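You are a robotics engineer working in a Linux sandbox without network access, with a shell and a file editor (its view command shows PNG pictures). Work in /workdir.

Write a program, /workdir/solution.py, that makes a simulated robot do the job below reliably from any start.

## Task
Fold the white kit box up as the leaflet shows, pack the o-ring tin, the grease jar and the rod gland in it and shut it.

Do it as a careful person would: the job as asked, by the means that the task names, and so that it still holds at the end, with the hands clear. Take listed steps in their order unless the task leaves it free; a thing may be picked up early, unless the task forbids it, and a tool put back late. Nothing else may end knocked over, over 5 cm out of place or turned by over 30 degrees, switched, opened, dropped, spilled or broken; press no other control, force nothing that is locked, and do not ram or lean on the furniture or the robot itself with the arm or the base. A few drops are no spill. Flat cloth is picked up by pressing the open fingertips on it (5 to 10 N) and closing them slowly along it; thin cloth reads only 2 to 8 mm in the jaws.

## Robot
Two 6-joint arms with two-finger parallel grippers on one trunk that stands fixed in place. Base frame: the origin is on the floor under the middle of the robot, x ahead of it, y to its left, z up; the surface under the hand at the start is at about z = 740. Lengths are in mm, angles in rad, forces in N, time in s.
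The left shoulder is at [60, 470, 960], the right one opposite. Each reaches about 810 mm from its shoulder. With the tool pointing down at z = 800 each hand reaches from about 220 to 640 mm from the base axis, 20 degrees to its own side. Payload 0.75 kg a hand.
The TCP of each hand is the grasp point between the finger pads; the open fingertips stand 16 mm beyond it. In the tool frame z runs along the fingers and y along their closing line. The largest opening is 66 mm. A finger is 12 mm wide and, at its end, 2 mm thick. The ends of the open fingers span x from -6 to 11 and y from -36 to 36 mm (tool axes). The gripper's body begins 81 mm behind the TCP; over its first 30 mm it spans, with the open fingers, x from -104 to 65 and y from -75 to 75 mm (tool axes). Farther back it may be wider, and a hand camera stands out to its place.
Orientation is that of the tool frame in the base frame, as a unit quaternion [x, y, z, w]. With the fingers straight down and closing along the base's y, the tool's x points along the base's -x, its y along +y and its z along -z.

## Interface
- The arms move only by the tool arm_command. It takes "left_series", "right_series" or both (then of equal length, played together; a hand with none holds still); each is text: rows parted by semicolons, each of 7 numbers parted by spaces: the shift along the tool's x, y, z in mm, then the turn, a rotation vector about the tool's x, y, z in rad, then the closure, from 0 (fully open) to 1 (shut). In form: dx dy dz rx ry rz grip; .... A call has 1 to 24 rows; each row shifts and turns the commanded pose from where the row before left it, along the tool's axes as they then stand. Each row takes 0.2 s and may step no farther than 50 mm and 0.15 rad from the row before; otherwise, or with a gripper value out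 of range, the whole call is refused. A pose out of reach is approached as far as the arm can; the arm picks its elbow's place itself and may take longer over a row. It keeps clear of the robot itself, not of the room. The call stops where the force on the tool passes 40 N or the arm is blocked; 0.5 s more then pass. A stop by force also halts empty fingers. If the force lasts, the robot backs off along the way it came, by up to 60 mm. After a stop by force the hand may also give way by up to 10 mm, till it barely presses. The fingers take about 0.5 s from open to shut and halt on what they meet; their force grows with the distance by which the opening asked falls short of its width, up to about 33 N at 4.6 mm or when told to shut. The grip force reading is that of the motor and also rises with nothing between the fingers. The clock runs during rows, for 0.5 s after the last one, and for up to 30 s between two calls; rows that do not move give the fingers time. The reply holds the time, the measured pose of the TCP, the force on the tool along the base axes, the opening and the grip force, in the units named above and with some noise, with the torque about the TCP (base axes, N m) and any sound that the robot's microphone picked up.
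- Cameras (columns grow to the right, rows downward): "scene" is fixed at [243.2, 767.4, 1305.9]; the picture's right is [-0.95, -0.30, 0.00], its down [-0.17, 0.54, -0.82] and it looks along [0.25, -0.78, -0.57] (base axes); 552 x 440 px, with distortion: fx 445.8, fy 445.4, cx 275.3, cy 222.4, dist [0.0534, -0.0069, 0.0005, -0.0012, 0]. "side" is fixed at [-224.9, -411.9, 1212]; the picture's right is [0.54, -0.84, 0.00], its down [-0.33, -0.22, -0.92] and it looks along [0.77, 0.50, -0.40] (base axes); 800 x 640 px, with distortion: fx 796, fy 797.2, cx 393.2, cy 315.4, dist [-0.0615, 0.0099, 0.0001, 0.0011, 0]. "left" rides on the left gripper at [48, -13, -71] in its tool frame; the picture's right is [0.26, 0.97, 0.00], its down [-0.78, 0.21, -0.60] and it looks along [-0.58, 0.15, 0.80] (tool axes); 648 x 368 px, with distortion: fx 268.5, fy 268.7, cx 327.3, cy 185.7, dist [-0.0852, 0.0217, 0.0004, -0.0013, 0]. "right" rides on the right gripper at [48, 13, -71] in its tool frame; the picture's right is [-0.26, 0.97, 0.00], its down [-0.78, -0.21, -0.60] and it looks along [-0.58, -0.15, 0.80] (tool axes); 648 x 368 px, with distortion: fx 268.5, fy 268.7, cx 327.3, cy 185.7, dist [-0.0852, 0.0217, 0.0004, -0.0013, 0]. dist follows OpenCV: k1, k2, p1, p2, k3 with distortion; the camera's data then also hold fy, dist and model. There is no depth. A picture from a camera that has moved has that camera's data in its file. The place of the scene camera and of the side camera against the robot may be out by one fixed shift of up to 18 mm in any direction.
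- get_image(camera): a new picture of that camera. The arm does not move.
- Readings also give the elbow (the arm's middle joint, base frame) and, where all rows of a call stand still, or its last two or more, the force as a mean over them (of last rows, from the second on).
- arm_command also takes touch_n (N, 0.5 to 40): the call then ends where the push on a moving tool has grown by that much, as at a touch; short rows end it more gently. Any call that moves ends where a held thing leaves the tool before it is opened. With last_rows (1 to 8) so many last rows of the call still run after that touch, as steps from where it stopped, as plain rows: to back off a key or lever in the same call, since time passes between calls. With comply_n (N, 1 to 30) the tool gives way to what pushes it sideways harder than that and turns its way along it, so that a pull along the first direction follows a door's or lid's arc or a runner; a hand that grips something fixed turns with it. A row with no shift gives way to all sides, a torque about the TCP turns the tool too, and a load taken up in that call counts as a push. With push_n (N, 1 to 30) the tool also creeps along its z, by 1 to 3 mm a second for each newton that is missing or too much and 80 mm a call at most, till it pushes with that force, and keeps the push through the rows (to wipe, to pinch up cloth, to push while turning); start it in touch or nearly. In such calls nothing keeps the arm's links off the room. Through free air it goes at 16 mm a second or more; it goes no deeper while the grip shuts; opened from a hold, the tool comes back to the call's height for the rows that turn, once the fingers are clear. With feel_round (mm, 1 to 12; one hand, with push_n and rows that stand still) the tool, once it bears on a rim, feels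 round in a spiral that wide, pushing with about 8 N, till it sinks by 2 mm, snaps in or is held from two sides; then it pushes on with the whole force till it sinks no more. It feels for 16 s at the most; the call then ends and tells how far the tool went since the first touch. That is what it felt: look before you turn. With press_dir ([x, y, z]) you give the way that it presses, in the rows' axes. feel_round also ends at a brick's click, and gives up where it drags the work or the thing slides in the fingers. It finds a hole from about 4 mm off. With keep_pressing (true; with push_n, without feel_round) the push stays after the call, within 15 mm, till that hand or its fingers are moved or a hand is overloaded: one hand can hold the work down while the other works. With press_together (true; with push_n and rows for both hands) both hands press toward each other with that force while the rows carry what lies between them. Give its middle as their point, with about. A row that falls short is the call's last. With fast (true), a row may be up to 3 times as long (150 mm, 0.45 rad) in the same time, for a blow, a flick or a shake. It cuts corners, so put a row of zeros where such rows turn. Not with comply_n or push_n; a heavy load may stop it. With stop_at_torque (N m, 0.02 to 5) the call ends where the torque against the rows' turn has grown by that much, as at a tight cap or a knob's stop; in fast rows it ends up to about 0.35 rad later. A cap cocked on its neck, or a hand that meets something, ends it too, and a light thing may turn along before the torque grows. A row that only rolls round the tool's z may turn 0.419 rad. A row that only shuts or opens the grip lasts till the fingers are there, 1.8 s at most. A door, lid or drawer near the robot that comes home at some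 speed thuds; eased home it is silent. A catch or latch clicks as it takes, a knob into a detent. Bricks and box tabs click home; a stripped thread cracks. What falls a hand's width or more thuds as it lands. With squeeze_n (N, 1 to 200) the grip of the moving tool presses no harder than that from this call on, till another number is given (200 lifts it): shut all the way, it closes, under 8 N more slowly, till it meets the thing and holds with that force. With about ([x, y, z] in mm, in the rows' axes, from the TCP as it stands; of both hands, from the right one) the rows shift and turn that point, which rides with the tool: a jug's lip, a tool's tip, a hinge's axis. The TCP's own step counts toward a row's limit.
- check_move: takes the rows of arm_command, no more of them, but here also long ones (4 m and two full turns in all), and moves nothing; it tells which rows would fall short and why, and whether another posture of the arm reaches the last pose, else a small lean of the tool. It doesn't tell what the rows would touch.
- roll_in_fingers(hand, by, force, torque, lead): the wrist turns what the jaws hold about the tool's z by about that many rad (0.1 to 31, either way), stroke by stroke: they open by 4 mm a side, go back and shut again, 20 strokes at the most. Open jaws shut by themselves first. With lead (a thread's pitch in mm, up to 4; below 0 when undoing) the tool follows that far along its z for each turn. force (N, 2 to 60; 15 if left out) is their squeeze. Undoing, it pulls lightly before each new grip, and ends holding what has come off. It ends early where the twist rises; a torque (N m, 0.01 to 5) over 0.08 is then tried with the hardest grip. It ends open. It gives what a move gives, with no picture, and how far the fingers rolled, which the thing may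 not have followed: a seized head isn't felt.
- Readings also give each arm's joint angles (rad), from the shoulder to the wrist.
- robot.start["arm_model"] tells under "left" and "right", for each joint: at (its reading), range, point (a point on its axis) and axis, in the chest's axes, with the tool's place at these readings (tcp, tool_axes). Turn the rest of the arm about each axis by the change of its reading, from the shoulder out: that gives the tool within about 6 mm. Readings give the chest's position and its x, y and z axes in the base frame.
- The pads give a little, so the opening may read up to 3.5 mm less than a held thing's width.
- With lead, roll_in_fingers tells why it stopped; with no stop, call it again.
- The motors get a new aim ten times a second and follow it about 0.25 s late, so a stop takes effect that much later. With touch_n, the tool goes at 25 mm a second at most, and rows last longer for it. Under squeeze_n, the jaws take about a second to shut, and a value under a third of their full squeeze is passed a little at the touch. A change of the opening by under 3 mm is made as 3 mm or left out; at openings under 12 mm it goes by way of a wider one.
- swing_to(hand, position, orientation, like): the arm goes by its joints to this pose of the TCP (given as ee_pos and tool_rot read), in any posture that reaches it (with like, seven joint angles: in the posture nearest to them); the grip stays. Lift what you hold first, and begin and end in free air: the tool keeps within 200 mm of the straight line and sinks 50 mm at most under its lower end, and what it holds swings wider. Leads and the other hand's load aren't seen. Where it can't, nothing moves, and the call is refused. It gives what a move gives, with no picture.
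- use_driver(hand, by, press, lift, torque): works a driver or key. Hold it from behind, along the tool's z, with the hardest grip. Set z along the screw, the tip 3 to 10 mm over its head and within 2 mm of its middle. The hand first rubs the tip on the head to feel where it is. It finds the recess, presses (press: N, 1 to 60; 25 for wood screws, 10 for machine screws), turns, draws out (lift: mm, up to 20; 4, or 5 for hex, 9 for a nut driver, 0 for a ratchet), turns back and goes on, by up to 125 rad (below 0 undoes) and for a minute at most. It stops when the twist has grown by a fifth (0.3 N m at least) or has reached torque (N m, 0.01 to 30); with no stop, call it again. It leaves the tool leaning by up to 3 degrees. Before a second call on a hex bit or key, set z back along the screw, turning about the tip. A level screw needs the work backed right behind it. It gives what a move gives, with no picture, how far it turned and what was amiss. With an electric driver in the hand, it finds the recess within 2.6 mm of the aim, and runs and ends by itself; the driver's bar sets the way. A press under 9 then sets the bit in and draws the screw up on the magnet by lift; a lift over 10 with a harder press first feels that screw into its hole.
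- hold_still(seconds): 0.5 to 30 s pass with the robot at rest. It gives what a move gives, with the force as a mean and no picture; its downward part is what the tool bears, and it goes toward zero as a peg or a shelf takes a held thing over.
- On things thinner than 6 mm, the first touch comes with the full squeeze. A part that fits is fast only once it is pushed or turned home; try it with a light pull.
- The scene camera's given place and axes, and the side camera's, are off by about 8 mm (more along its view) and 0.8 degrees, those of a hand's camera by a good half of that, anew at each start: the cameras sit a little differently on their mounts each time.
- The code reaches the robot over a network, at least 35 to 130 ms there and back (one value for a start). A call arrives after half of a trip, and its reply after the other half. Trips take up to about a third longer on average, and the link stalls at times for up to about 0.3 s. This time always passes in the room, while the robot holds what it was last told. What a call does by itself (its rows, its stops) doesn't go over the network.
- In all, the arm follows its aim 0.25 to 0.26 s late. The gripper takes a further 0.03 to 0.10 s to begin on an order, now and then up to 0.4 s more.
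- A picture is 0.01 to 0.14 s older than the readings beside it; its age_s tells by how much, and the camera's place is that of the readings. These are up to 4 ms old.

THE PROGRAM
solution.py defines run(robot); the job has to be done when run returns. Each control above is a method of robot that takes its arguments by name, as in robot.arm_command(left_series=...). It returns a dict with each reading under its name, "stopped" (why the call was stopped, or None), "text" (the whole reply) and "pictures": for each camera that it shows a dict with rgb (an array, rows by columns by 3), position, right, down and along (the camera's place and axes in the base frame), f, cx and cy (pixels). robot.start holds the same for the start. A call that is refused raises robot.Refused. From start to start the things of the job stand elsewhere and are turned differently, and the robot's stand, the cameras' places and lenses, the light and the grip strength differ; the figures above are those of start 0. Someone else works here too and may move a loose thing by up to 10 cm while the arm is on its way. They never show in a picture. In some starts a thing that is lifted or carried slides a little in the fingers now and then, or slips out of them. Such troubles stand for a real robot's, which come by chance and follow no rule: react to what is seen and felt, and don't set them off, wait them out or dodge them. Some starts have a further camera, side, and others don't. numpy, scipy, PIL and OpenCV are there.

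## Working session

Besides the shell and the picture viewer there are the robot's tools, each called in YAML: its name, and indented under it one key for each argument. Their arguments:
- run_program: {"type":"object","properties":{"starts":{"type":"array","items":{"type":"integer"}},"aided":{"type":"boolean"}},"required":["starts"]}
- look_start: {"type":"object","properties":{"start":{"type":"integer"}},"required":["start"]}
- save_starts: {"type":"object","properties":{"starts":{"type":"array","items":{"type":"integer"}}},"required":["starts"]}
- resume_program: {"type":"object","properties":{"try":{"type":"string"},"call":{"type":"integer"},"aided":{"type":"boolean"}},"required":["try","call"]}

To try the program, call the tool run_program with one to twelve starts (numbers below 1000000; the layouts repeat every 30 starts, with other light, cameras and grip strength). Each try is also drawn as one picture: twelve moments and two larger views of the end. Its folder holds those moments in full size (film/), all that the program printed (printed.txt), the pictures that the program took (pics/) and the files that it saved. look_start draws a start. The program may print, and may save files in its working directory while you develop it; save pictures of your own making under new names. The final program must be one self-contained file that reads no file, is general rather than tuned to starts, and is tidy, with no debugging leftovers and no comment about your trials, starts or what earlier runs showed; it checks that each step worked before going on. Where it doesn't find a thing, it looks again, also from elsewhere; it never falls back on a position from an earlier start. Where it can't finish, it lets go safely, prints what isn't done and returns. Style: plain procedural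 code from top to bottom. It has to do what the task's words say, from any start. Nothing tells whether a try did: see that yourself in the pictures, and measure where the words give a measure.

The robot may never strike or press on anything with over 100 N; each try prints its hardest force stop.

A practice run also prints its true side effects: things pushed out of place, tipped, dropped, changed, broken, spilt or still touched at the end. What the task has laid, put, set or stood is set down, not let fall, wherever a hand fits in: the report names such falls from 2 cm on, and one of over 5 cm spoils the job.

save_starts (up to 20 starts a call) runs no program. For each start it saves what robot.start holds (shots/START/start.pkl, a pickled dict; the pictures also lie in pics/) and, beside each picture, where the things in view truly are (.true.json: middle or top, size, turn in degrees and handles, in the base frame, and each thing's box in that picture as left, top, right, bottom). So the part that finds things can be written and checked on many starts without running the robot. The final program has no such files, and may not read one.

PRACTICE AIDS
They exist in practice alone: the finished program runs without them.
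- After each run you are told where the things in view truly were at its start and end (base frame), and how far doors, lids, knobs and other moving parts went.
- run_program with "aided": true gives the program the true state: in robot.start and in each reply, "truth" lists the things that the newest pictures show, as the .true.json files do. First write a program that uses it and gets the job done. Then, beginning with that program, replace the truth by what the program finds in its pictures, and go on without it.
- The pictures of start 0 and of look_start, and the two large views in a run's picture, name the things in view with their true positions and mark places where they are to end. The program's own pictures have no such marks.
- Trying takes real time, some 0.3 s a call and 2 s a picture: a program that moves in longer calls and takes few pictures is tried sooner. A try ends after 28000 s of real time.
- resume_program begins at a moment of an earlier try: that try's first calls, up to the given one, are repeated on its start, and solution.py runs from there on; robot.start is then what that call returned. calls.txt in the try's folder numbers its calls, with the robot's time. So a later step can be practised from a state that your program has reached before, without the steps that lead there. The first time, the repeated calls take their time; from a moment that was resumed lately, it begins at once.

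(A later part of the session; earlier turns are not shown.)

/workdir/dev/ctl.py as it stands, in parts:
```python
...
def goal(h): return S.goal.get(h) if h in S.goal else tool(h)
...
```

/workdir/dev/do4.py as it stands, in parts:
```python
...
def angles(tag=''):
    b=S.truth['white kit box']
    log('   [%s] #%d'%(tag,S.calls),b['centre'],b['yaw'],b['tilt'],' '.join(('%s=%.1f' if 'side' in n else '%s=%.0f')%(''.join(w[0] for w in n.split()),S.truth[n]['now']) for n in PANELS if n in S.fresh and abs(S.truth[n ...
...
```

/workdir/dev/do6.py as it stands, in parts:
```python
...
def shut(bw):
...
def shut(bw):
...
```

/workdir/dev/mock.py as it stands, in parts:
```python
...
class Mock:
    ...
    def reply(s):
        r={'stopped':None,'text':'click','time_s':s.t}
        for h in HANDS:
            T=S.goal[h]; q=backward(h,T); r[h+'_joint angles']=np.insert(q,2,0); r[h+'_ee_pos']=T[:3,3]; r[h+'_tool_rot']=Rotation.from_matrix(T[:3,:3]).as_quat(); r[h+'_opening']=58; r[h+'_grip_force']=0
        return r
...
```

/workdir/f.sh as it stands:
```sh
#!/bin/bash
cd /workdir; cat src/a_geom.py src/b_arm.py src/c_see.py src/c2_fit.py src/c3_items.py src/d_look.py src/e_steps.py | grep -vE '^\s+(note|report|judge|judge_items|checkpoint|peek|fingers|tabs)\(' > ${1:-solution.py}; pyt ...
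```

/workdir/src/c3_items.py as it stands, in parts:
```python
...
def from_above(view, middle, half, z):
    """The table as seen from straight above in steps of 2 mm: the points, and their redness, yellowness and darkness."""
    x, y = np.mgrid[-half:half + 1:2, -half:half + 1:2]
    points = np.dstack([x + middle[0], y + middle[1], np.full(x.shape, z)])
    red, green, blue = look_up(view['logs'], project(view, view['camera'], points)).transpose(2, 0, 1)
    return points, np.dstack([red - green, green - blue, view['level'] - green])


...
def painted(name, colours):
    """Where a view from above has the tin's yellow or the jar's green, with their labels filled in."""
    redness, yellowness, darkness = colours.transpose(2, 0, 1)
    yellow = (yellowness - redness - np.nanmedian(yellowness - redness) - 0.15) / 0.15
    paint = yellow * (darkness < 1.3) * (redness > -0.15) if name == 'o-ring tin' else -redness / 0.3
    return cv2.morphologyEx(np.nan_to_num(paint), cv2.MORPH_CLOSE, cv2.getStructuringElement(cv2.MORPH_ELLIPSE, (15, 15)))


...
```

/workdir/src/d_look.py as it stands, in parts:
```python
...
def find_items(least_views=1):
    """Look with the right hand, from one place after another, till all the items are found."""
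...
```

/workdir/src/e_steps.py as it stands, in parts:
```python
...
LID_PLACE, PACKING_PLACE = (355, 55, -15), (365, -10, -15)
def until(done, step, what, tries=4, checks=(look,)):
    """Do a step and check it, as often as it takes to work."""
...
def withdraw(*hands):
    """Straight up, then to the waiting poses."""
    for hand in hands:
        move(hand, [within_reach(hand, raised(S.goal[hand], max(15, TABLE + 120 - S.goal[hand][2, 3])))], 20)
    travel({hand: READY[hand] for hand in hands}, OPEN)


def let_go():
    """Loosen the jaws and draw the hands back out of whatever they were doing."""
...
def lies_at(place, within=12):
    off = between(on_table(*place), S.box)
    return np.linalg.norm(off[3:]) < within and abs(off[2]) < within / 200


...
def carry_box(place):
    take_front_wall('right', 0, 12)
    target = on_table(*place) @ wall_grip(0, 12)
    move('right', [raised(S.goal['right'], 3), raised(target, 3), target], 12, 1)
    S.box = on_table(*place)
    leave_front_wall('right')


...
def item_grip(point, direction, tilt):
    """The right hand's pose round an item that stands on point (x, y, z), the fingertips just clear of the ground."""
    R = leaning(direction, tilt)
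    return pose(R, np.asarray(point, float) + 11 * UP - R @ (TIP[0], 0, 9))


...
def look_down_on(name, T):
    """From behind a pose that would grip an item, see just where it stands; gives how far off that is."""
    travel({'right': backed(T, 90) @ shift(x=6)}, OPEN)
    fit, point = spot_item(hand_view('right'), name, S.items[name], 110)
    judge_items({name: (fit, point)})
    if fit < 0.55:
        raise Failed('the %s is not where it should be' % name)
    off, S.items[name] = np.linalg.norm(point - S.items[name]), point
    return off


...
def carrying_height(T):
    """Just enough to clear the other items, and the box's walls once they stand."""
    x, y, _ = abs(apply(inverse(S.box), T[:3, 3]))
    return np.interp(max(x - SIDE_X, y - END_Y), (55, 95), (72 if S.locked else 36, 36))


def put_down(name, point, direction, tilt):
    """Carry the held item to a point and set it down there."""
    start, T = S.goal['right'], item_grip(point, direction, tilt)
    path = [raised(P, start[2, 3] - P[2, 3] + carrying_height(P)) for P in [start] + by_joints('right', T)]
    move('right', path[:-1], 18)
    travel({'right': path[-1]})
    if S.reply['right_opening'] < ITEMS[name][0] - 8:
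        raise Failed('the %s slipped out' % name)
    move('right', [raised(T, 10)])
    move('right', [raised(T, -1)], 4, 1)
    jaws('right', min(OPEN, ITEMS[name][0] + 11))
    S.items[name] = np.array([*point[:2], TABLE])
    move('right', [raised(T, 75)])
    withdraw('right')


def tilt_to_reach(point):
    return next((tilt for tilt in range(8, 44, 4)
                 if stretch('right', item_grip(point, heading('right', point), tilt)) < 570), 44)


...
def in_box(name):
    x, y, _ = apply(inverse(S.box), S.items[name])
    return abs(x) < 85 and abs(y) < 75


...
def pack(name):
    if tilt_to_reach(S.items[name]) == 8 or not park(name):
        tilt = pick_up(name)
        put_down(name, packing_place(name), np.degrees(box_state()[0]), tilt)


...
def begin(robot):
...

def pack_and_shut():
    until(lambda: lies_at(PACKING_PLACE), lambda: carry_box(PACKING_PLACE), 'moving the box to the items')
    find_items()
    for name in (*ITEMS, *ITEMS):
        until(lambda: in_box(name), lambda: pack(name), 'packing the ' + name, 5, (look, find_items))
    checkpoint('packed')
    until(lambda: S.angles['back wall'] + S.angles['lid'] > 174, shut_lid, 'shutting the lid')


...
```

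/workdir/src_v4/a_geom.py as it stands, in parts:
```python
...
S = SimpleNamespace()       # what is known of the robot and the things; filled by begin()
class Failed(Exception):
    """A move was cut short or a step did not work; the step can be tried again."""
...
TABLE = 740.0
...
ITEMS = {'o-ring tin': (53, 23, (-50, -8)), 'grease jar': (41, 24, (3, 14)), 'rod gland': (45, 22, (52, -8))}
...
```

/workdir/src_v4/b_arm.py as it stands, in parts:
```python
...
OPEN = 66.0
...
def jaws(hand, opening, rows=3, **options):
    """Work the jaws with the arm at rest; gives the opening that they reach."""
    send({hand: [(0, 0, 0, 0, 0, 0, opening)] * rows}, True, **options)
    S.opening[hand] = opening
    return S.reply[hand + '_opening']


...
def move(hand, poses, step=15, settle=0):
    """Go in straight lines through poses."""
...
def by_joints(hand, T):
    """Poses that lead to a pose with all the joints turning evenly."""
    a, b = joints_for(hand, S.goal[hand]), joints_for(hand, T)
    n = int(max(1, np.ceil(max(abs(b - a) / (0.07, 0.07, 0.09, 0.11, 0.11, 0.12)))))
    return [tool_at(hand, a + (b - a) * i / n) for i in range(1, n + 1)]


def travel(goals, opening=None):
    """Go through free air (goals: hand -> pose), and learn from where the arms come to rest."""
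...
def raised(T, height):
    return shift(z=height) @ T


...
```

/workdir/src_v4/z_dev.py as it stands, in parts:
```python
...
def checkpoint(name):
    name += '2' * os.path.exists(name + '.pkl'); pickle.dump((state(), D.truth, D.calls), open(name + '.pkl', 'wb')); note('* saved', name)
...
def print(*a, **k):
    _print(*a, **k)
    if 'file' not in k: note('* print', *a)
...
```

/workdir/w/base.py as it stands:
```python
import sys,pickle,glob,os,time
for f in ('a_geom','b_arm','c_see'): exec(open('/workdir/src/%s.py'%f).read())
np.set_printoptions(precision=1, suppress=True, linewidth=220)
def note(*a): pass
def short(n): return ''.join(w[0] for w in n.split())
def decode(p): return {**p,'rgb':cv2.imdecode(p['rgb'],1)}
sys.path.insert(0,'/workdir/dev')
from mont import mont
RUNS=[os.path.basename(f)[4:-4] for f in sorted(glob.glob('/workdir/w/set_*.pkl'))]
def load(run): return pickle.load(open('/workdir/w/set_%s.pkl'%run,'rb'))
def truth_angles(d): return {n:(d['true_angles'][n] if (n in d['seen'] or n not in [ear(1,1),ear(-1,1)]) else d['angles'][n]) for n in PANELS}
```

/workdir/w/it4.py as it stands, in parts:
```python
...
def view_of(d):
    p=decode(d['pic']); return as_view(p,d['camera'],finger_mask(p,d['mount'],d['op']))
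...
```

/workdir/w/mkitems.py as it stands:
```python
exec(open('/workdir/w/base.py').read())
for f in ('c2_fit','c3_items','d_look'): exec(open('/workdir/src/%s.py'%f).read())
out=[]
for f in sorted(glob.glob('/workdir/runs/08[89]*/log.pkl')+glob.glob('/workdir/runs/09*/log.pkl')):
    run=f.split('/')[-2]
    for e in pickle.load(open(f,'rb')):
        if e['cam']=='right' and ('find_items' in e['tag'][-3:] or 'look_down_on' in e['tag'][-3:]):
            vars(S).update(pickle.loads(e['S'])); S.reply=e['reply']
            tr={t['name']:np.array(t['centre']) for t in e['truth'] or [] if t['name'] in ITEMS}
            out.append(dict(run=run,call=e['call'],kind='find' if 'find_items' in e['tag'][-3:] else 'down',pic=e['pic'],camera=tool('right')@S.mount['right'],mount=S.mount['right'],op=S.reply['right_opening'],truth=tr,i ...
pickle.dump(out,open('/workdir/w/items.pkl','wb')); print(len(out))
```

```bash
cd /workdir && time python3 w/mkitems.py && cat w/it4.py | head -20 && cat > w/it8.py <<'E'
import sys; args=sys.argv[1:]; sys.argv=sys.argv[:1]
__name__='x'; exec(open('/workdir/w/it4.py').read())
d=[d for d in L if d['run']=='095_start258' and d['call']==551][0]; v=view_of(d)
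ims=[]
for z in (4.6,23):
    pts,c=from_above(v,d['items']['o-ring tin'],70,TABLE+z)
    r,y,k=c.transpose(2,0,1)
    print(np.round((y-r)[35,15:56:2]*100)); print(np.round(r[35,15:56:2]*100)); print(np.round(y[35,15:56:2]*100)); print(np.nanmedian(y-r))
    for a in (y-r,r+0.3,y*0.7,painted('o-ring tin',c)): ims.append(cv2.resize(np.nan_to_num(np.clip(a,0,1)*255).astype(np.uint8),(284,284),interpolation=0))
cv2.imwrite('/workdir/v/m.png',np.vstack([np.hstack(ims[:4]),np.hstack(ims[4:])]))
E
python3 w/it8.py
```

```text
1581
exec(open('/workdir/w/base.py').read())
for f in ('c2_fit','c3_items'): exec(open('/workdir/src/%s.py'%f).read())
if len(sys.argv)>1: exec(open(sys.argv[1]).read())
L=pickle.load(open('/workdir/w/items.pkl','rb'))
def view_of(d):
    p=decode(d['pic']); return as_view(p,d['camera'],finger_mask(p,d['mount'],d['op']))
if __name__=='__main__':
    res={n:[] for n in ITEMS}
    for i,d in enumerate(L):
        v=view_of(d)
        for n in ITEMS:
            if d['kind']=='down':
                if n not in d['truth'] or np.linalg.norm(d['truth'][n][:2]-d['camera'][:2,3])>110: continue
                f,p=spot_item(v,n,d['items'][n],110)
            else: f,p=spot_item(v,n,(450,-150),280)
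            e=np.linalg.norm(p[:2]-d['truth'][n][:2]) if n in d['truth'] else 999
            res[n].append((i,d['kind']=='down',f,e))
    pickle.dump(res,open('/workdir/w/itres.pkl','wb'))
    for n in ITEMS:
        a=np.array(res[n],float)
[ -1.  -0.  -0.  -1.  91. 118. 117.  42.  32.  33.  33.  33.  34.  38.  37.  41.  44.  45.  47.  49.   5.]
[16. 15. 14. 16. 27. 25. 26. 14. 11. 11. 11. 11. 11. 12. 14. 14. 15. 16. 17. 17. 14.]
[ 15.  15.  14.  16. 118. 143. 143.  56.  43.  44.  44.  44.  46.  50.  51.  55.  59.  61.  64.  66.  19.]
0.029438972
[ 0.  2.  2.  4. 36. 24. -0. -0.  1.  1. -0.  1.  5. 11. 13. 30. 34.  4.  0.  3.  1.]
[14. 12. 11. 13. 14.  9. -2. -2. -3. -3. -3. -2.  0.  4.  6. 13. 15. 13. 14. 14. 16.]
[14. 14. 12. 18. 49. 34. -3. -2. -2. -2. -3. -1.  6. 15. 20. 43. 49. 17. 14. 17. 17.]
0.024774313
real	0m4.673s
user	0m2.116s
sys	0m2.269s
```

View /workdir/v/m.png

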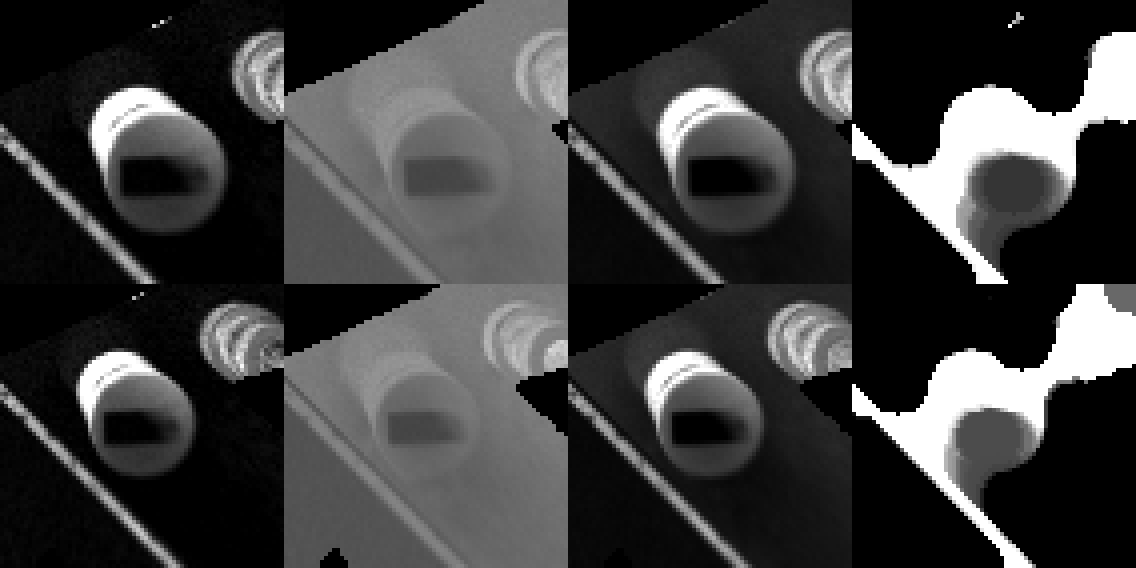

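```bash
cd /workdir && for v in "0.15 0.15 15" "0.09 0.12 15" "0.09 0.12 13" "0.07 0.08 13"; do set -- $v; sed -e "s/- 0.15) \/ 0.15\$/- $1) \/ $2/" -e "s/(15, 15)/($3, $3)/" src/c3_items.py > w/c3_$1_$2_$3.py; done; ls w/c3_0*; time (for f in w/c3_0*; do echo $f; done | xargs -P2 -n1 timeout 560 python3 w/it7.py)
```

```text
w/c3_0.07_0.08_13.py
w/c3_0.09_0.12_13.py
w/c3_0.09_0.12_15.py
w/c3_0.15_0.15_15.py
['w/c3_0.07_0.08_13.py'] o-ring tin 194 down [74. 77. 79. 83. 86. 94.] sd [3.9 3.4] find [61. 72. 83. 86.] [(651, 0.74), (1429, 0.77), (1498, 0.77), (1501, 0.77)] false [(0.84, 732), (0.83, 1454), (0.83, 806), (0.82, 1446)]
['w/c3_0.07_0.08_13.py'] rod gland 198 down [78. 79. 80. 81. 84. 89.] sd [1.9 2.3] find [58. 64. 72. 82.] [(320, 0.78), (724, 0.79), (1133, 0.79), (1121, 0.79)] false [(0.34, 223), (0.33, 218), (0.25, 1207), (0.22, 1209)]
['w/c3_0.09_0.12_13.py'] o-ring tin 194 down [70. 76. 78. 83. 87. 95.] sd [4.1 3.3] find [61. 69. 84. 89.] [(1498, 0.7), (1501, 0.73), (1504, 0.76), (651, 0.78)] false [(0.77, 806), (0.72, 817), (0.71, 809), (0.7, 1527)]
['w/c3_0.09_0.12_13.py'] rod gland 198 down [78. 79. 80. 81. 84. 89.] sd [1.9 2.3] find [58. 64. 72. 82.] [(320, 0.78), (724, 0.79), (1133, 0.79), (1121, 0.79)] false [(0.34, 223), (0.33, 218), (0.25, 1207), (0.22, 1209)]
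['w/c3_0.09_0.12_15.py'] o-ring tin 194 down [67. 73. 77. 82. 85. 95.] sd [4.1 3.3] find [60. 69. 82. 88.] [(651, 0.67), (1498, 0.72), (1501, 0.73), (1504, 0.75)] false [(0.77, 806), (0.76, 829), (0.72, 817), (0.71, 1328)]
['w/c3_0.09_0.12_15.py'] rod gland 198 down [78. 79. 80. 81. 84. 89.] sd [1.9 2.3] find [58. 64. 72. 82.] [(320, 0.78), (724, 0.79), (1133, 0.79), (1121, 0.79)] false [(0.34, 223), (0.33, 218), (0.25, 1207), (0.22, 1209)]
['w/c3_0.15_0.15_15.py'] o-ring tin 194 down [52. 56. 77. 81. 86. 95.] sd [4.5 3.6] find [60. 69. 86. 92.] [(1498, 0.52), (1501, 0.53), (1504, 0.56), (651, 0.75)] false [(0.47, 953), (0.46, 968), (0.46, 960), (0.42, 829)]
['w/c3_0.15_0.15_15.py'] rod gland 198 down [78. 79. 80. 81. 84. 89.] sd [1.9 2.3] find [58. 64. 72. 82.] [(320, 0.78), (724, 0.79), (1133, 0.79), (1121, 0.79)] false [(0.34, 223), (0.33, 218), (0.25, 1207), (0.22, 1209)]
real	3m4.585s
user	6m3.145s
sys	0m1.219s
```

```bash
cd /workdir && rm w/c3_0* && python3 - <<'E'
p='src/e_steps.py'; s=open(p).read()
s=s.replace("""    if fit < 0.55:
        raise Failed('the %s is not where""","""    if fit < 0.45:
        raise Failed('the %s is not where""")
old=s[s.index("def put_down(name, point, direction, tilt):"):s.index("def tilt_to_reach(point):")]
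new='''def holds(name):
    return S.reply['right_opening'] > ITEMS[name][0] - 8


def carry(name, T, ground):
    """Carry the held item low to a pose, till it stands. ground is the hand's height with the item on the table."""
    path = [raised(P, ground - P[2, 3] + carrying_height(P)) for P in [S.goal['right']] + by_joints('right', T)]
    move('right', path[:-1], 18)
    travel({'right': path[-1]})
    if not holds(name):
        raise Failed('the %s slipped out' % name)
    move('right', [raised(T, 10)])
    move('right', [raised(T, -1)], 4, 1)


def put_down(name, point, direction, tilt):
    """Set the held item down on a point; if the way there is barred, back where it was taken."""
    start, T = S.goal['right'], item_grip(point, direction, tilt)
    try:
        carry(name, T, start[2, 3])
    except Failed:
        if holds(name):
            carry(name, start, start[2, 3])
        raise
    jaws('right', min(OPEN, ITEMS[name][0] + 11))
    S.items[name] = np.array([*point[:2], TABLE])
    move('right', [raised(T, 75)])
    withdraw('right')


'''
s=s.replace(old,new)
old=s[s.index("def pack_and_shut():"):]
new='''def pack_items():
    until(lambda: lies_at(PACKING_PLACE), lambda: carry_box(PACKING_PLACE), 'moving the box to the items')
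    find_items()
    for name in (*ITEMS, *ITEMS):
        until(lambda: in_box(name), lambda: pack(name), 'packing the ' + name, 5, (look, find_items))
    checkpoint('packed')


def shut_box():
    until(lambda: S.angles['back wall'] + S.angles['lid'] > 174, shut_lid, 'shutting the lid')


STAGES = [('finding the flat box', survey), ('making room for it', clear_the_way), ('folding the tray', fold_tray),
          ('folding the lid', fold_lid), ('packing the items', pack_items), ('shutting the box', shut_box)]


def run(robot):
    begin(robot)
    for count, (_, stage) in enumerate(STAGES):
        try:
            stage()
        except (Failed, GiveUp) as reason:
            let_go()
            print('Gave up (%s). Not done: %s.' % (reason, ', '.join(what for what, _ in STAGES[count:])))
            return
    print('The box is folded, packed and shut.')
'''
s=s.replace(old,new)
open(p,'w').write(s)
E
cat src/c2_fit.py; grep -h ">>" runs/09[0-35]*/log.txt runs/08[89]*/log.txt | grep -v click | sed 's/^#[0-9]* //' | cut -c1-90 | sed 's/[0-9.]\+/N/g' | sort | uniq -c | sort -rn | head -20; grep -h "\* print" runs/09[0-35]*/log.txt runs/08[89]*/log.txt | sed 's/^#[0-9]* //' | cut -c1-110 | sed 's/[0-9.]\+/N/g' | sort | uniq -c | sort -rn | head -40
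```

```text
# ---------------------------------------------------------------- finding the folded box in pictures

NAMES = list(PANELS)

# name: the least and the greatest angle of a crease, and the step in which it is searched
SWEEPS = {**{name: (-3, 112, 5) for name in NAMES}, **{ear(s, e): (-70, 115, 4) for s in (1, -1) for e in (1, -1)},
          'front wall': (-2, 91, 2.5), 'back wall': (-1.5, 90.5, 1.5), 'lid': (-4, 96, 2)}


def panel_masks():
    """Each panel with a millimetre to spare, drawn in half millimetres."""
    masks = np.zeros((len(NAMES), 1200, 640), np.uint8)
    for mask, name in zip(masks, NAMES):
        cv2.fillPoly(mask, [np.round((PANELS[name][3] + (160, 225)) * 2).astype(np.int32)], 1)
        cv2.dilate(mask, np.ones((5, 5)), mask)
    return masks > 0


PANEL_MASKS = panel_masks()


def on_panels(x, y):
    """Whether points of the flat blank lie on each panel; a row for each."""
    rows, columns = np.clip(2 * y + 450.5, 0, 1199).astype(int), np.clip(2 * x + 320.5, 0, 639).astype(int)
    return PANEL_MASKS[np.arange(len(NAMES))[:, None], rows, columns]


def outline_marks():
    """Points round each panel: its number, the point, the outward normal, and whether it lies on a crease."""
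    marks = []
    for i, name in enumerate(NAMES):
        outline = PANELS[name][3]
        for a, b in zip(outline, np.roll(outline, -1, 0)):
            n, outward = round(np.linalg.norm(b - a) / 8), unit(b - a)[::-1] * (1, -1)
            outward *= 1 if on_panels(*(a + b) / 2 - 2.5 * outward)[i, 0] else -1
            marks += [(i, *a + (b - a) * (k + 0.5) / n, 0, *outward, 0) for k in range(n)]
    marks = np.array(marks)
    return marks[:, 0].astype(int), marks[:, 1:4], marks[:, 4:7], on_panels(marks[:, 1], marks[:, 2]).sum(0) > 1


OWNER, MARKS, OUTWARD, CREASED = outline_marks()


def panel_poses(angles):
    poses = [np.eye(4)]
    for name in NAMES[1:]:
        parent, point, (x, y), _ = PANELS[name]
        R = cv2.Rodrigues(np.radians(angles[name]) * np.array([y, -x, 0.0]))[0]
        poses.append(poses[NAMES.index(parent)] @ about((*point, CARD / 2), R))
    return np.array(poses)


def first_hit(poses, eyes, rays):
    """How many ray lengths from the eye each ray meets a panel; infinite if it meets none."""
    local = rays @ poses[:, :3, :3]
    reach = (CARD * (eyes[:, 2:] > CARD / 2) - eyes[:, 2:]) / (local[..., 2] + 1e-9)
    met = on_panels(eyes[:, :1] + reach * local[..., 0], eyes[:, 1:2] + reach * local[..., 1]) & (reach > 0)
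    return np.where(met, reach, np.inf).min(0)


def placed_marks(poses, eye):
    """The marks on the faces that an eye sees: points, outward normals, the faces' normals, and the eye per panel."""
    R = poses[OWNER, :3, :3]
    eyes = ((eye - poses[:, :3, 3])[:, None] @ poses[:, :3, :3])[:, 0]
    inner = eyes[OWNER, 2] > CARD / 2
    outward, normal = (R @ OUTWARD[..., None])[..., 0], R[:, :, 2] * np.where(inner, 1, -1)[:, None]
    points = (R @ MARKS[..., None])[..., 0] + poses[OWNER, :3, 3] + R[:, :, 2] * (CARD * inner)[:, None]
    return points, outward, normal, eyes


def visible_edges(eye, poses):
    """The edges that an eye sees: marks, points, directions along and across, weights, and which are outline."""
    points, outward, normal, eyes = placed_marks(poses, eye)
    along, rays = np.cross(normal, outward), points - eye
    distance = np.linalg.norm(rays, axis=1)
    across = np.cross(along, rays) / distance[:, None]
    length = np.linalg.norm(across, axis=1)
    across *= (np.sign((across * outward).sum(1)) / length)[:, None]
    clear = first_hit(poses, eyes, rays - outward) > 1 - 2.5 / distance
    gap = (first_hit(poses, eyes, rays + across * np.where(CREASED, 2.2, 5.5)[:, None]) - 1) * distance
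    alone, facing = np.isinf(gap), -(normal * rays).sum(1) / distance
    weight = clear * length * (alone | ~CREASED) * np.clip(0.3 + 4 * facing, 0, 1) * np.clip(gap / 25, 0.3, 1)
    which = np.flatnonzero(weight > 0.1)
    return which, points[which], along[which], across[which], weight[which], alone[which]


def as_view(picture, camera, hidden):
    """A picture with its camera's pose, its log colours, and its tones: brightness, and brownness (zero on white card)."""
    logs = np.log(cv2.GaussianBlur(picture['rgb'].astype(np.float32), (0, 0), 0.7) + 8)
    logs[hidden] = np.nan
    light, brown = logs.mean(2), logs[..., 0] - logs[..., 2]
    brown -= np.median(brown[light >= np.nanpercentile(light, 91)])
    return {**picture, 'camera': camera, 'logs': logs, 'level': np.nanpercentile(light, 75), 'tones': np.dstack([light, brown])}


def look_up(image, pixels):
    return cv2.remap(image, pixels.astype(np.float32), None, cv2.INTER_LINEAR, borderValue=(np.nan,) * 4)


def edge_evidence(view, u, n, alone, offsets):
    """At offsets across edges: how much speaks for a card's edge there (below 0: against), and how sharp it is."""
    inside, outside = (look_up(view['tones'], u[:, None] + n[:, None] * (offsets + k)[:, None]) for k in (-1.25, 1.25))
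    step, rise = abs(outside - inside)[..., 0] / 0.3, (outside - inside)[..., 1] / 0.16
    evidence = np.where(alone[:, None], np.minimum(step, 0.55) - 0.55, np.minimum(step, 0.75) - 0.42)
    evidence += np.clip(rise, 0, 0.6) - np.clip(7 * (inside[..., 1] - 0.16), 0, 0.7)
    return np.nan_to_num(evidence), np.nan_to_num(step + rise)


def support(views, box, angles):
    """For each panel: how much speaks for its edges in the views, how much of them is in sight, and how much is missing."""
    poses, sums = panel_poses(angles), np.zeros((3, len(NAMES)))
    for view in views:
        camera, offsets = inverse(box) @ view['camera'], np.arange(-2.0, 3.0)
        which, points, along, across, weight, alone = visible_edges(camera[:3, 3], poses)
        evidence = edge_evidence(view, *edge_normals(view, camera, points, along, across), alone, offsets)[0]
        weight, evidence = weight * evidence.all(1), (evidence - 0.03 * offsets ** 2).max(1)
        sums += [np.bincount(OWNER[which], weight * v, len(NAMES)) for v in (evidence, 1, evidence < 0)]
    return sums


def search_box(views, box, angles, spans, step):
    """The place within spans (turn, x, y) of a box's pose where its outline has white within and brown without."""
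    grid = np.mgrid[[slice(-span, span + 0.1, s) for span, s in zip(spans, (step / 2.5, step, step))]].reshape(3, -1).T
    cos, sin = polar(grid[:, :1])
    score = -np.linalg.norm(grid / spans, axis=1)
    for view in views:
        _, points, _, across, weight, alone = visible_edges((inverse(box) @ view['camera'])[:3, 3], panel_poses(angles))
        brown = []
        for k in (-0.7, 0.7):
            x, y, z = ((points + k * step * across)[alone][::2] @ box[:3, :3].T).T
            moved = np.dstack(np.broadcast_arrays(cos * x - sin * y + grid[:, 1:2], sin * x + cos * y + grid[:, 2:], z))
            brown.append(np.clip(look_up(view['tones'], project(view, view['camera'], moved + box[:3, 3]))[..., 1], 0.04, 0.24))
        score += np.nan_to_num(brown[1] - brown[0]) @ weight[alone][::2] * 5
    yaw, x, y = grid[score.argmax()]
    return shift(x, y) @ box @ pose(rz(yaw), 0)


def locate_box(views, box, angles):
    return search_box(views, search_box(views, box, angles, (24, 135, 135), 15), angles, (6, 15, 15), 5)


def search_widely(views, box, angles):
    return search_box(views, search_box(views, box, angles, (80, 200, 200), 25), angles, (12, 30, 30), 10)


def refine_box(views, box, angles, spreads, reaches):
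    """Fit the box's pose and its creases' angles (to within their spreads) to the edges found near the model's."""
    names = list(spreads)

    def state(x):
        bent = {**angles, **{name: np.clip(angles[name] + d, *SWEEPS[name][:2]) for name, d in zip(names, x[3:])}}
        placed = box @ pose(rz(x[0]), (x[1], x[2], 0))
        cameras = [inverse(placed) @ v['camera'] @ nudge(d) for v, d in zip(views, x[3 + len(names):].reshape(-1, 6))]
        return placed, bent, cameras

    def residuals(x):
        _, bent, cameras = state(x)
        poses = panel_poses(bent)
        return np.concatenate([((project(view, camera, (poses[OWNER[which], :3] @ marks)[..., 0]) - u) * n).sum(1)
                               for view, camera, (which, marks, u, n) in zip(views, cameras, found)])

    spread = np.r_[5, 15, 15, list(spreads.values()), np.tile([0.001] * 3 + [0.3] * 3, len(views))]
    x = np.zeros(len(spread))
    for reach in reaches:
        _, bent, cameras = state(x)
        poses, found, offsets = panel_poses(bent), [], np.arange(-reach, reach + 0.1, 0.5)
        for view, camera in zip(views, cameras):
            which, points, along, across, weight, alone = visible_edges(camera[:3, 3], poses)
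            u, n = edge_normals(view, camera, points, along, across)
            evidence, sharpness = edge_evidence(view, u, n, alone, offsets)
            best = (evidence + 0.1 * np.minimum(sharpness, 4) - 0.25 * (offsets / reach) ** 2).argmax(1)
            near = np.maximum(sharpness, 1e-3) ** 4 * (abs(offsets - offsets[best][:, None]) < 1.6)
            u += n * (near @ offsets / near.sum(1) - np.where(alone, 0.2, -0.3))[:, None]
            trust = weight * np.clip(evidence[np.arange(len(u)), best] / 0.6, 0, 1)
            marks = np.linalg.solve(poses[OWNER[which]], np.c_[points, np.ones(len(u))][..., None])
            found.append((which, marks, u, n * np.sqrt(trust)[:, None]))
        x = robust_fit(residuals, x, spread / 100, np.diag(2 / spread) ** 2, max(0.7, reach / 4), 1)[0]
    return state(x)[:2]


def sweep(views, box, angles, name, expected, stubborn):
    """The angle of a crease that fits best; leaving the expected one costs up to stubborn."""
    def merit(angle):
        cost = stubborn * min(1, abs(angle - expected) / 25)
        return support(views, box, {**angles, name: angle})[0].sum() - cost

    return max([angles[name], *np.arange(*SWEEPS[name])], key=merit)


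def fit_box(views, box, guesses, unsure, locked=()):
    """The box's pose and angles, starting from guesses at the angles; and the share of its edges that is found."""
    spreads, fits = {name: 10 if name in unsure else 2 for name in NAMES[1:] if name not in locked}, []
    for angles in guesses:
        placed, angles = refine_box(views, locate_box(views, box, angles), angles, spreads, (7, 4, 3))
        for doubtful in (unsure, ()):
            for name, missing in zip(NAMES, support(views, placed, angles)[2]):
                if name in spreads and (name in doubtful or missing > 4):
                    angles[name] = sweep(views, placed, angles, name, guesses[0][name], 4 if name in unsure else 10)
            placed, angles = refine_box(views, placed, angles, spreads, (4, 2))
        evidence, seen, missing = support(views, placed, angles).sum(1)
        fits.append((evidence - 3 * bool(fits), placed, angles, 1 - (missing + 1) / (seen + 1)))
    return max(fits, key=lambda fit: fit[0])[1:]
      4 >> ['right hand out of reach, approached as far as the arm can: row N (row N: joint N at
      3 >> ['stopped in row N (right hand): the held thing left the tool; the commanded pose is n
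      2 >> ['stopped in row N (left hand): the force on the tool passed its limit at N N (the rea
      2 >> ['stopped in row N (left hand): the force on the tool passed its limit at N N (the re
      2 >> ["left hand out of reach, approached as far as the arm can: row N (row N: the arm would
      1 >> ['stopped in row N (right hand): the held thing left the tool; the commanded pose is no
      1 >> ['stopped in row N (right hand): the force on the tool passed its limit at N N (the re
      1 >> ['stopped in row N (right hand): the force on the tool passed its limit at N N (the r
      1 >> ['heard: thud']
     49 * print The box is folded, packed and shutN
     12 * print drawing back: a pose is out of reach
      7 * print making room for the blank: the o-ring tin is not where it should be; trying again
      6 * print turning in the right front ear: a pose is out of reach; trying again
      5 * print making room for the blank: the jaws missed the rod gland; trying again
      4 * print packing the rod gland: a pose is out of reach; trying again
      3 * print packing the o-ring tin: the o-ring tin is not where it should be; trying again
      3 * print packing the o-ring tin: the jaws missed the o-ring tin; trying again
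      2 * print sliding the blank into reach: stopped in row N (left hand): the force on the tool passed its limit at
      2 * print sliding the blank into reach: a pose is out of reach; trying again
      2 * print packing the rod gland: the jaws missed the rod gland; trying again
      2 * print making room for the blank: the rod gland is not where it should be; trying again
      2 * print making room for the blank: the jaws missed the o-ring tin; trying again
      1 * print turning in the left back ear: the box has been moved; trying again
      1 * print sliding the blank into reach: stopped in row N (left hand): the force on the tool passed its limit at 
      1 * print rolling the front wall: stopped in row N (right hand): the force on the tool passed its limit at N N 
      1 * print making room for the blank: the jaws missed the grease jar; trying again
      1 * print folding up the left side: stopped in row N (right hand): the force on the tool passed its limit at N
      1 * print folding up the left side: stopped in row N (left hand): the force on the tool passed its limit at N N
      1 * print Not done: turning in the right front ear, and the steps after itN
      1 * print Not done: sliding the blank into reach, and the steps after itN
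      1 * print Not done: packing the rod gland, and the steps after itN
      1 * print Not done: making room for the blank, and the steps after itN
      1 * print Not done: finding the box, and the steps after itN
```

```bash
cd /workdir && ./f.sh /tmp/final.py && cat > dev/lint.py <<'E'
import ast,sys,builtins,symtable
src=open(sys.argv[1]).read(); tree=ast.parse(src)
top=symtable.symtable(src,'f','exec')
defined={s.get_name() for s in top.get_symbols() if s.is_assigned() or s.is_imported() or s.is_namespace()}
used=set()
def walk(t,path):
    for s in t.get_symbols():
        if s.is_global() and s.is_referenced() or (t is top and s.is_referenced()):
            used.add(s.get_name())
            if s.get_name() not in defined and not hasattr(builtins,s.get_name()): print('undefined',s.get_name(),path)
    for c in t.get_children(): walk(c,path+[c.get_name()])
walk(top,[])
print('unused globals',sorted(defined-used))
for f in ast.walk(tree):
    if isinstance(f,ast.FunctionDef):
        st={n.id for n in ast.walk(f) if isinstance(n,ast.Name) and isinstance(n.ctx,ast.Store)}|{a.arg for a in f.args.args}
        ld={n.id for n in ast.walk(f) if isinstance(n,ast.Name) and isinstance(n.ctx,ast.Load)}
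        u=st-ld-{'_'}
        if u: print('unused in',f.name,u)
        sh=(st&defined)
        if sh: print('shadows in',f.name,sh)
names=[n.name for n in tree.body if isinstance(n,ast.FunctionDef)]
print('dups',{n for n in names if names.count(n)>1})
st={n.attr for n in ast.walk(tree) if isinstance(n,ast.Attribute) and getattr(n.value,'id','')=='S' and isinstance(n.ctx,ast.Store)}
ld={n.attr for n in ast.walk(tree) if isinstance(n,ast.Attribute) and getattr(n.value,'id','')=='S' and isinstance(n.ctx,ast.Load)}
print('S unused',st-ld,'S unset',ld-st)
# default args never given
calls={}
for n in ast.walk(tree):
    if isinstance(n,ast.Call) and isinstance(n.func,ast.Name): calls.setdefault(n.func.id,[]).append(n)
for f in ast.walk(tree):
    if isinstance(f,ast.FunctionDef) and f.args.defaults:
        A=[a.arg for a in f.args.args]
        for i in range(len(A)-len(f.args.defaults),len(A)):
            if not any(len(c.args)>i or any(isinstance(a,ast.Starred) for a in c.args) or any(k.arg==A[i] for k in c.keywords) for c in calls.get(f.name,[])): print('default never given',f.name,A[i])
for i,l in enumerate(src.split('\n'),1):
    if len(l)>120: print(i,len(l),l)
E
python3 dev/lint.py /tmp/final.py; wc /tmp/final.py
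```

```text
unused globals ['RIM', 'SLIT', 'run']
shadows in leaning {'heading'}
shadows in side {'s'}
shadows in ear {'e', 's'}
shadows in wing {'s'}
shadows in make_panels {'e', 's'}
shadows in panel_pose {'name'}
shadows in forward {'s'}
shadows in backward {'s', 'bend'}
shadows in arm_errors {'e'}
shadows in nominal_mount {'s'}
shadows in finger_mask {'s'}
shadows in take_picture {'name'}
shadows in blank_marks {'s'}
shadows in panel_masks {'name'}
shadows in outline_marks {'name'}
shadows in panel_poses {'name'}
shadows in search_box {'s'}
shadows in refine_box {'name'}
shadows in sweep {'name'}
shadows in fit_box {'name'}
shadows in painted {'name'}
shadows in spot_item {'name'}
shadows in fixed_views {'name'}
shadows in calibrate {'s'}
shadows in expect {'name'}
shadows in lock {'name'}
shadows in look {'name'}
shadows in find_items {'name'}
shadows in cramped {'s'}
shadows in lever_up {'e', 's'}
shadows in stand_side {'s'}
shadows in raise_side {'s'}
shadows in edge_grip {'name'}
shadows in ear_grip {'e', 's'}
shadows in turn_ear {'e', 's'}
shadows in roll_inner_wall {'name'}
shadows in straddle_front_wall {'name'}
shadows in lid_panel_grip {'s', 'name'}
shadows in bend {'name'}
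shadows in unbent {'name'}
shadows in bend_wings_and_flap {'name'}
shadows in best_grip {'bend', 'name'}
shadows in look_down_on {'name'}
shadows in pick_up {'name'}
shadows in holds {'name'}
shadows in carry {'name'}
shadows in put_down {'name'}
shadows in in_the_way {'name'}
shadows in parking_places {'name'}
shadows in park {'name'}
shadows in in_box {'name'}
shadows in packing_place {'name'}
shadows in pack {'name'}
shadows in clear_the_way {'name'}
shadows in fold_tray {'e', 's', 'name'}
shadows in pack_items {'name'}
shadows in state {'name'}
shadows in blocking {'name'}
dups set()
S unused set() S unset set()
default never given holding opening
155 126         outline = np.array([(92, 143), (104.7, 150.2), (116, 159.4), (124, 170.7), (136.8, 195.3), (136.2, 278), (92, 295.6)])
294 122     """One arm_command. series: hand -> rows of (shift, turn, opening). With yielding, what the jaws hold may give way."""
497 121              [(104.7, 150.2), (115.6, 159.9), (123.6, 171), (130.9, 184.5), (136, 195.7), (135.3, 276.7), (91.5, 293.9)],
501 124                  [(103, -82.6), (143, -82.6)], [(0, 139.4), (85, 139.4)], [(91, 152), (91, 288)], [(0, 300.2), (80, 300.2)]]
536 121     seen = (score[each, best] > 1) & (best > 0) & (best < len(offsets) - 1) & (apply(inverse(camera), points)[:, 2] > 20)
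651 123     """A picture with its camera's pose, its log colours, and its tones: brightness, and brownness (zero on white card)."""
656 128     return {**picture, 'camera': camera, 'logs': logs, 'level': np.nanpercentile(light, 75), 'tones': np.dstack([light, brown])}
673 124     """For each panel: how much speaks for its edges in the views, how much of them is in sight, and how much is missing."""
695 128             brown.append(np.clip(look_up(view['tones'], project(view, view['camera'], moved + box[:3, 3]))[..., 1], 0.04, 0.24))
771 121     """The table as seen from straight above in steps of 2 mm: the points, and their redness, yellowness and darkness."""
790 122     return cv2.morphologyEx(np.nan_to_num(paint), cv2.MORPH_CLOSE, cv2.getStructuringElement(cv2.MORPH_ELLIPSE, (15, 15)))
815 122              {'left': pose(leaning(-45, 0, -20), (290, 230, 1060)), 'right': pose(leaning(45, 0, 10), (290, -130, 1060))}]
919 121     """Find the box and the angles of its creases; where the first pictures do not settle it, look from elsewhere too."""
1094 123     corners = [(x, s * y, z) for x, y, z in ((65, 22, -66), (65, 22, -92), (32, 75, -81), (-32, 75, -81)) for s in (1, -1)]
1194 131     keys = ((6, 7, 6, 0, 0), (6, 3, 6, 0, 0), (6, 0, 6, 0, 1), (6, 0, 6, 0, 2), (3, 0, 6, 2, 2), (0, 0, 6, 2, 2), (-3, 0, 6, 2, 2),
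1260 124             ((-WALL * 0.4, WALL * 0.65, 18, 30), (0, WALL * 0.8, 15, 30), (18, WALL * 0.8, 10, 40), (18, WALL + 25, 5, 40))]
1543 122     work('left', [row(lid_panel_grip(name, a), 0) for a in np.linspace(angle, farthest, int((farthest - angle) / 6) + 3)])
1576 122     """Direction and tilt for an item at a point: as upright as the reach allows, the fingers clear of the other items."""
1581 121         room = min(np.linalg.norm(f - p[:2]) - ITEMS[n][0] / 2 for f in fingers for n, p in S.items.items() if n != name)
1701 126     others = [(apply(inverse(S.box), S.items[n])[:2], (ITEMS[n][0] + diameter) / 2) for n in ITEMS if n != name and in_box(n)]
1763 127     work('left', [behind_lid(wall + (90 - wall) * u, lid, reach + (52 - reach) * u ** 2, 68 + (lean_over(lid) - 68) * u, 3 * u)
1765 121     work('left', smooth([here('left')] + [over_lid(a, 2, 3) for a in np.linspace(max(30, min(lid + 5, 69)), 69, 10)], 4))
 1856 11263 81856 /tmp/final.py
```

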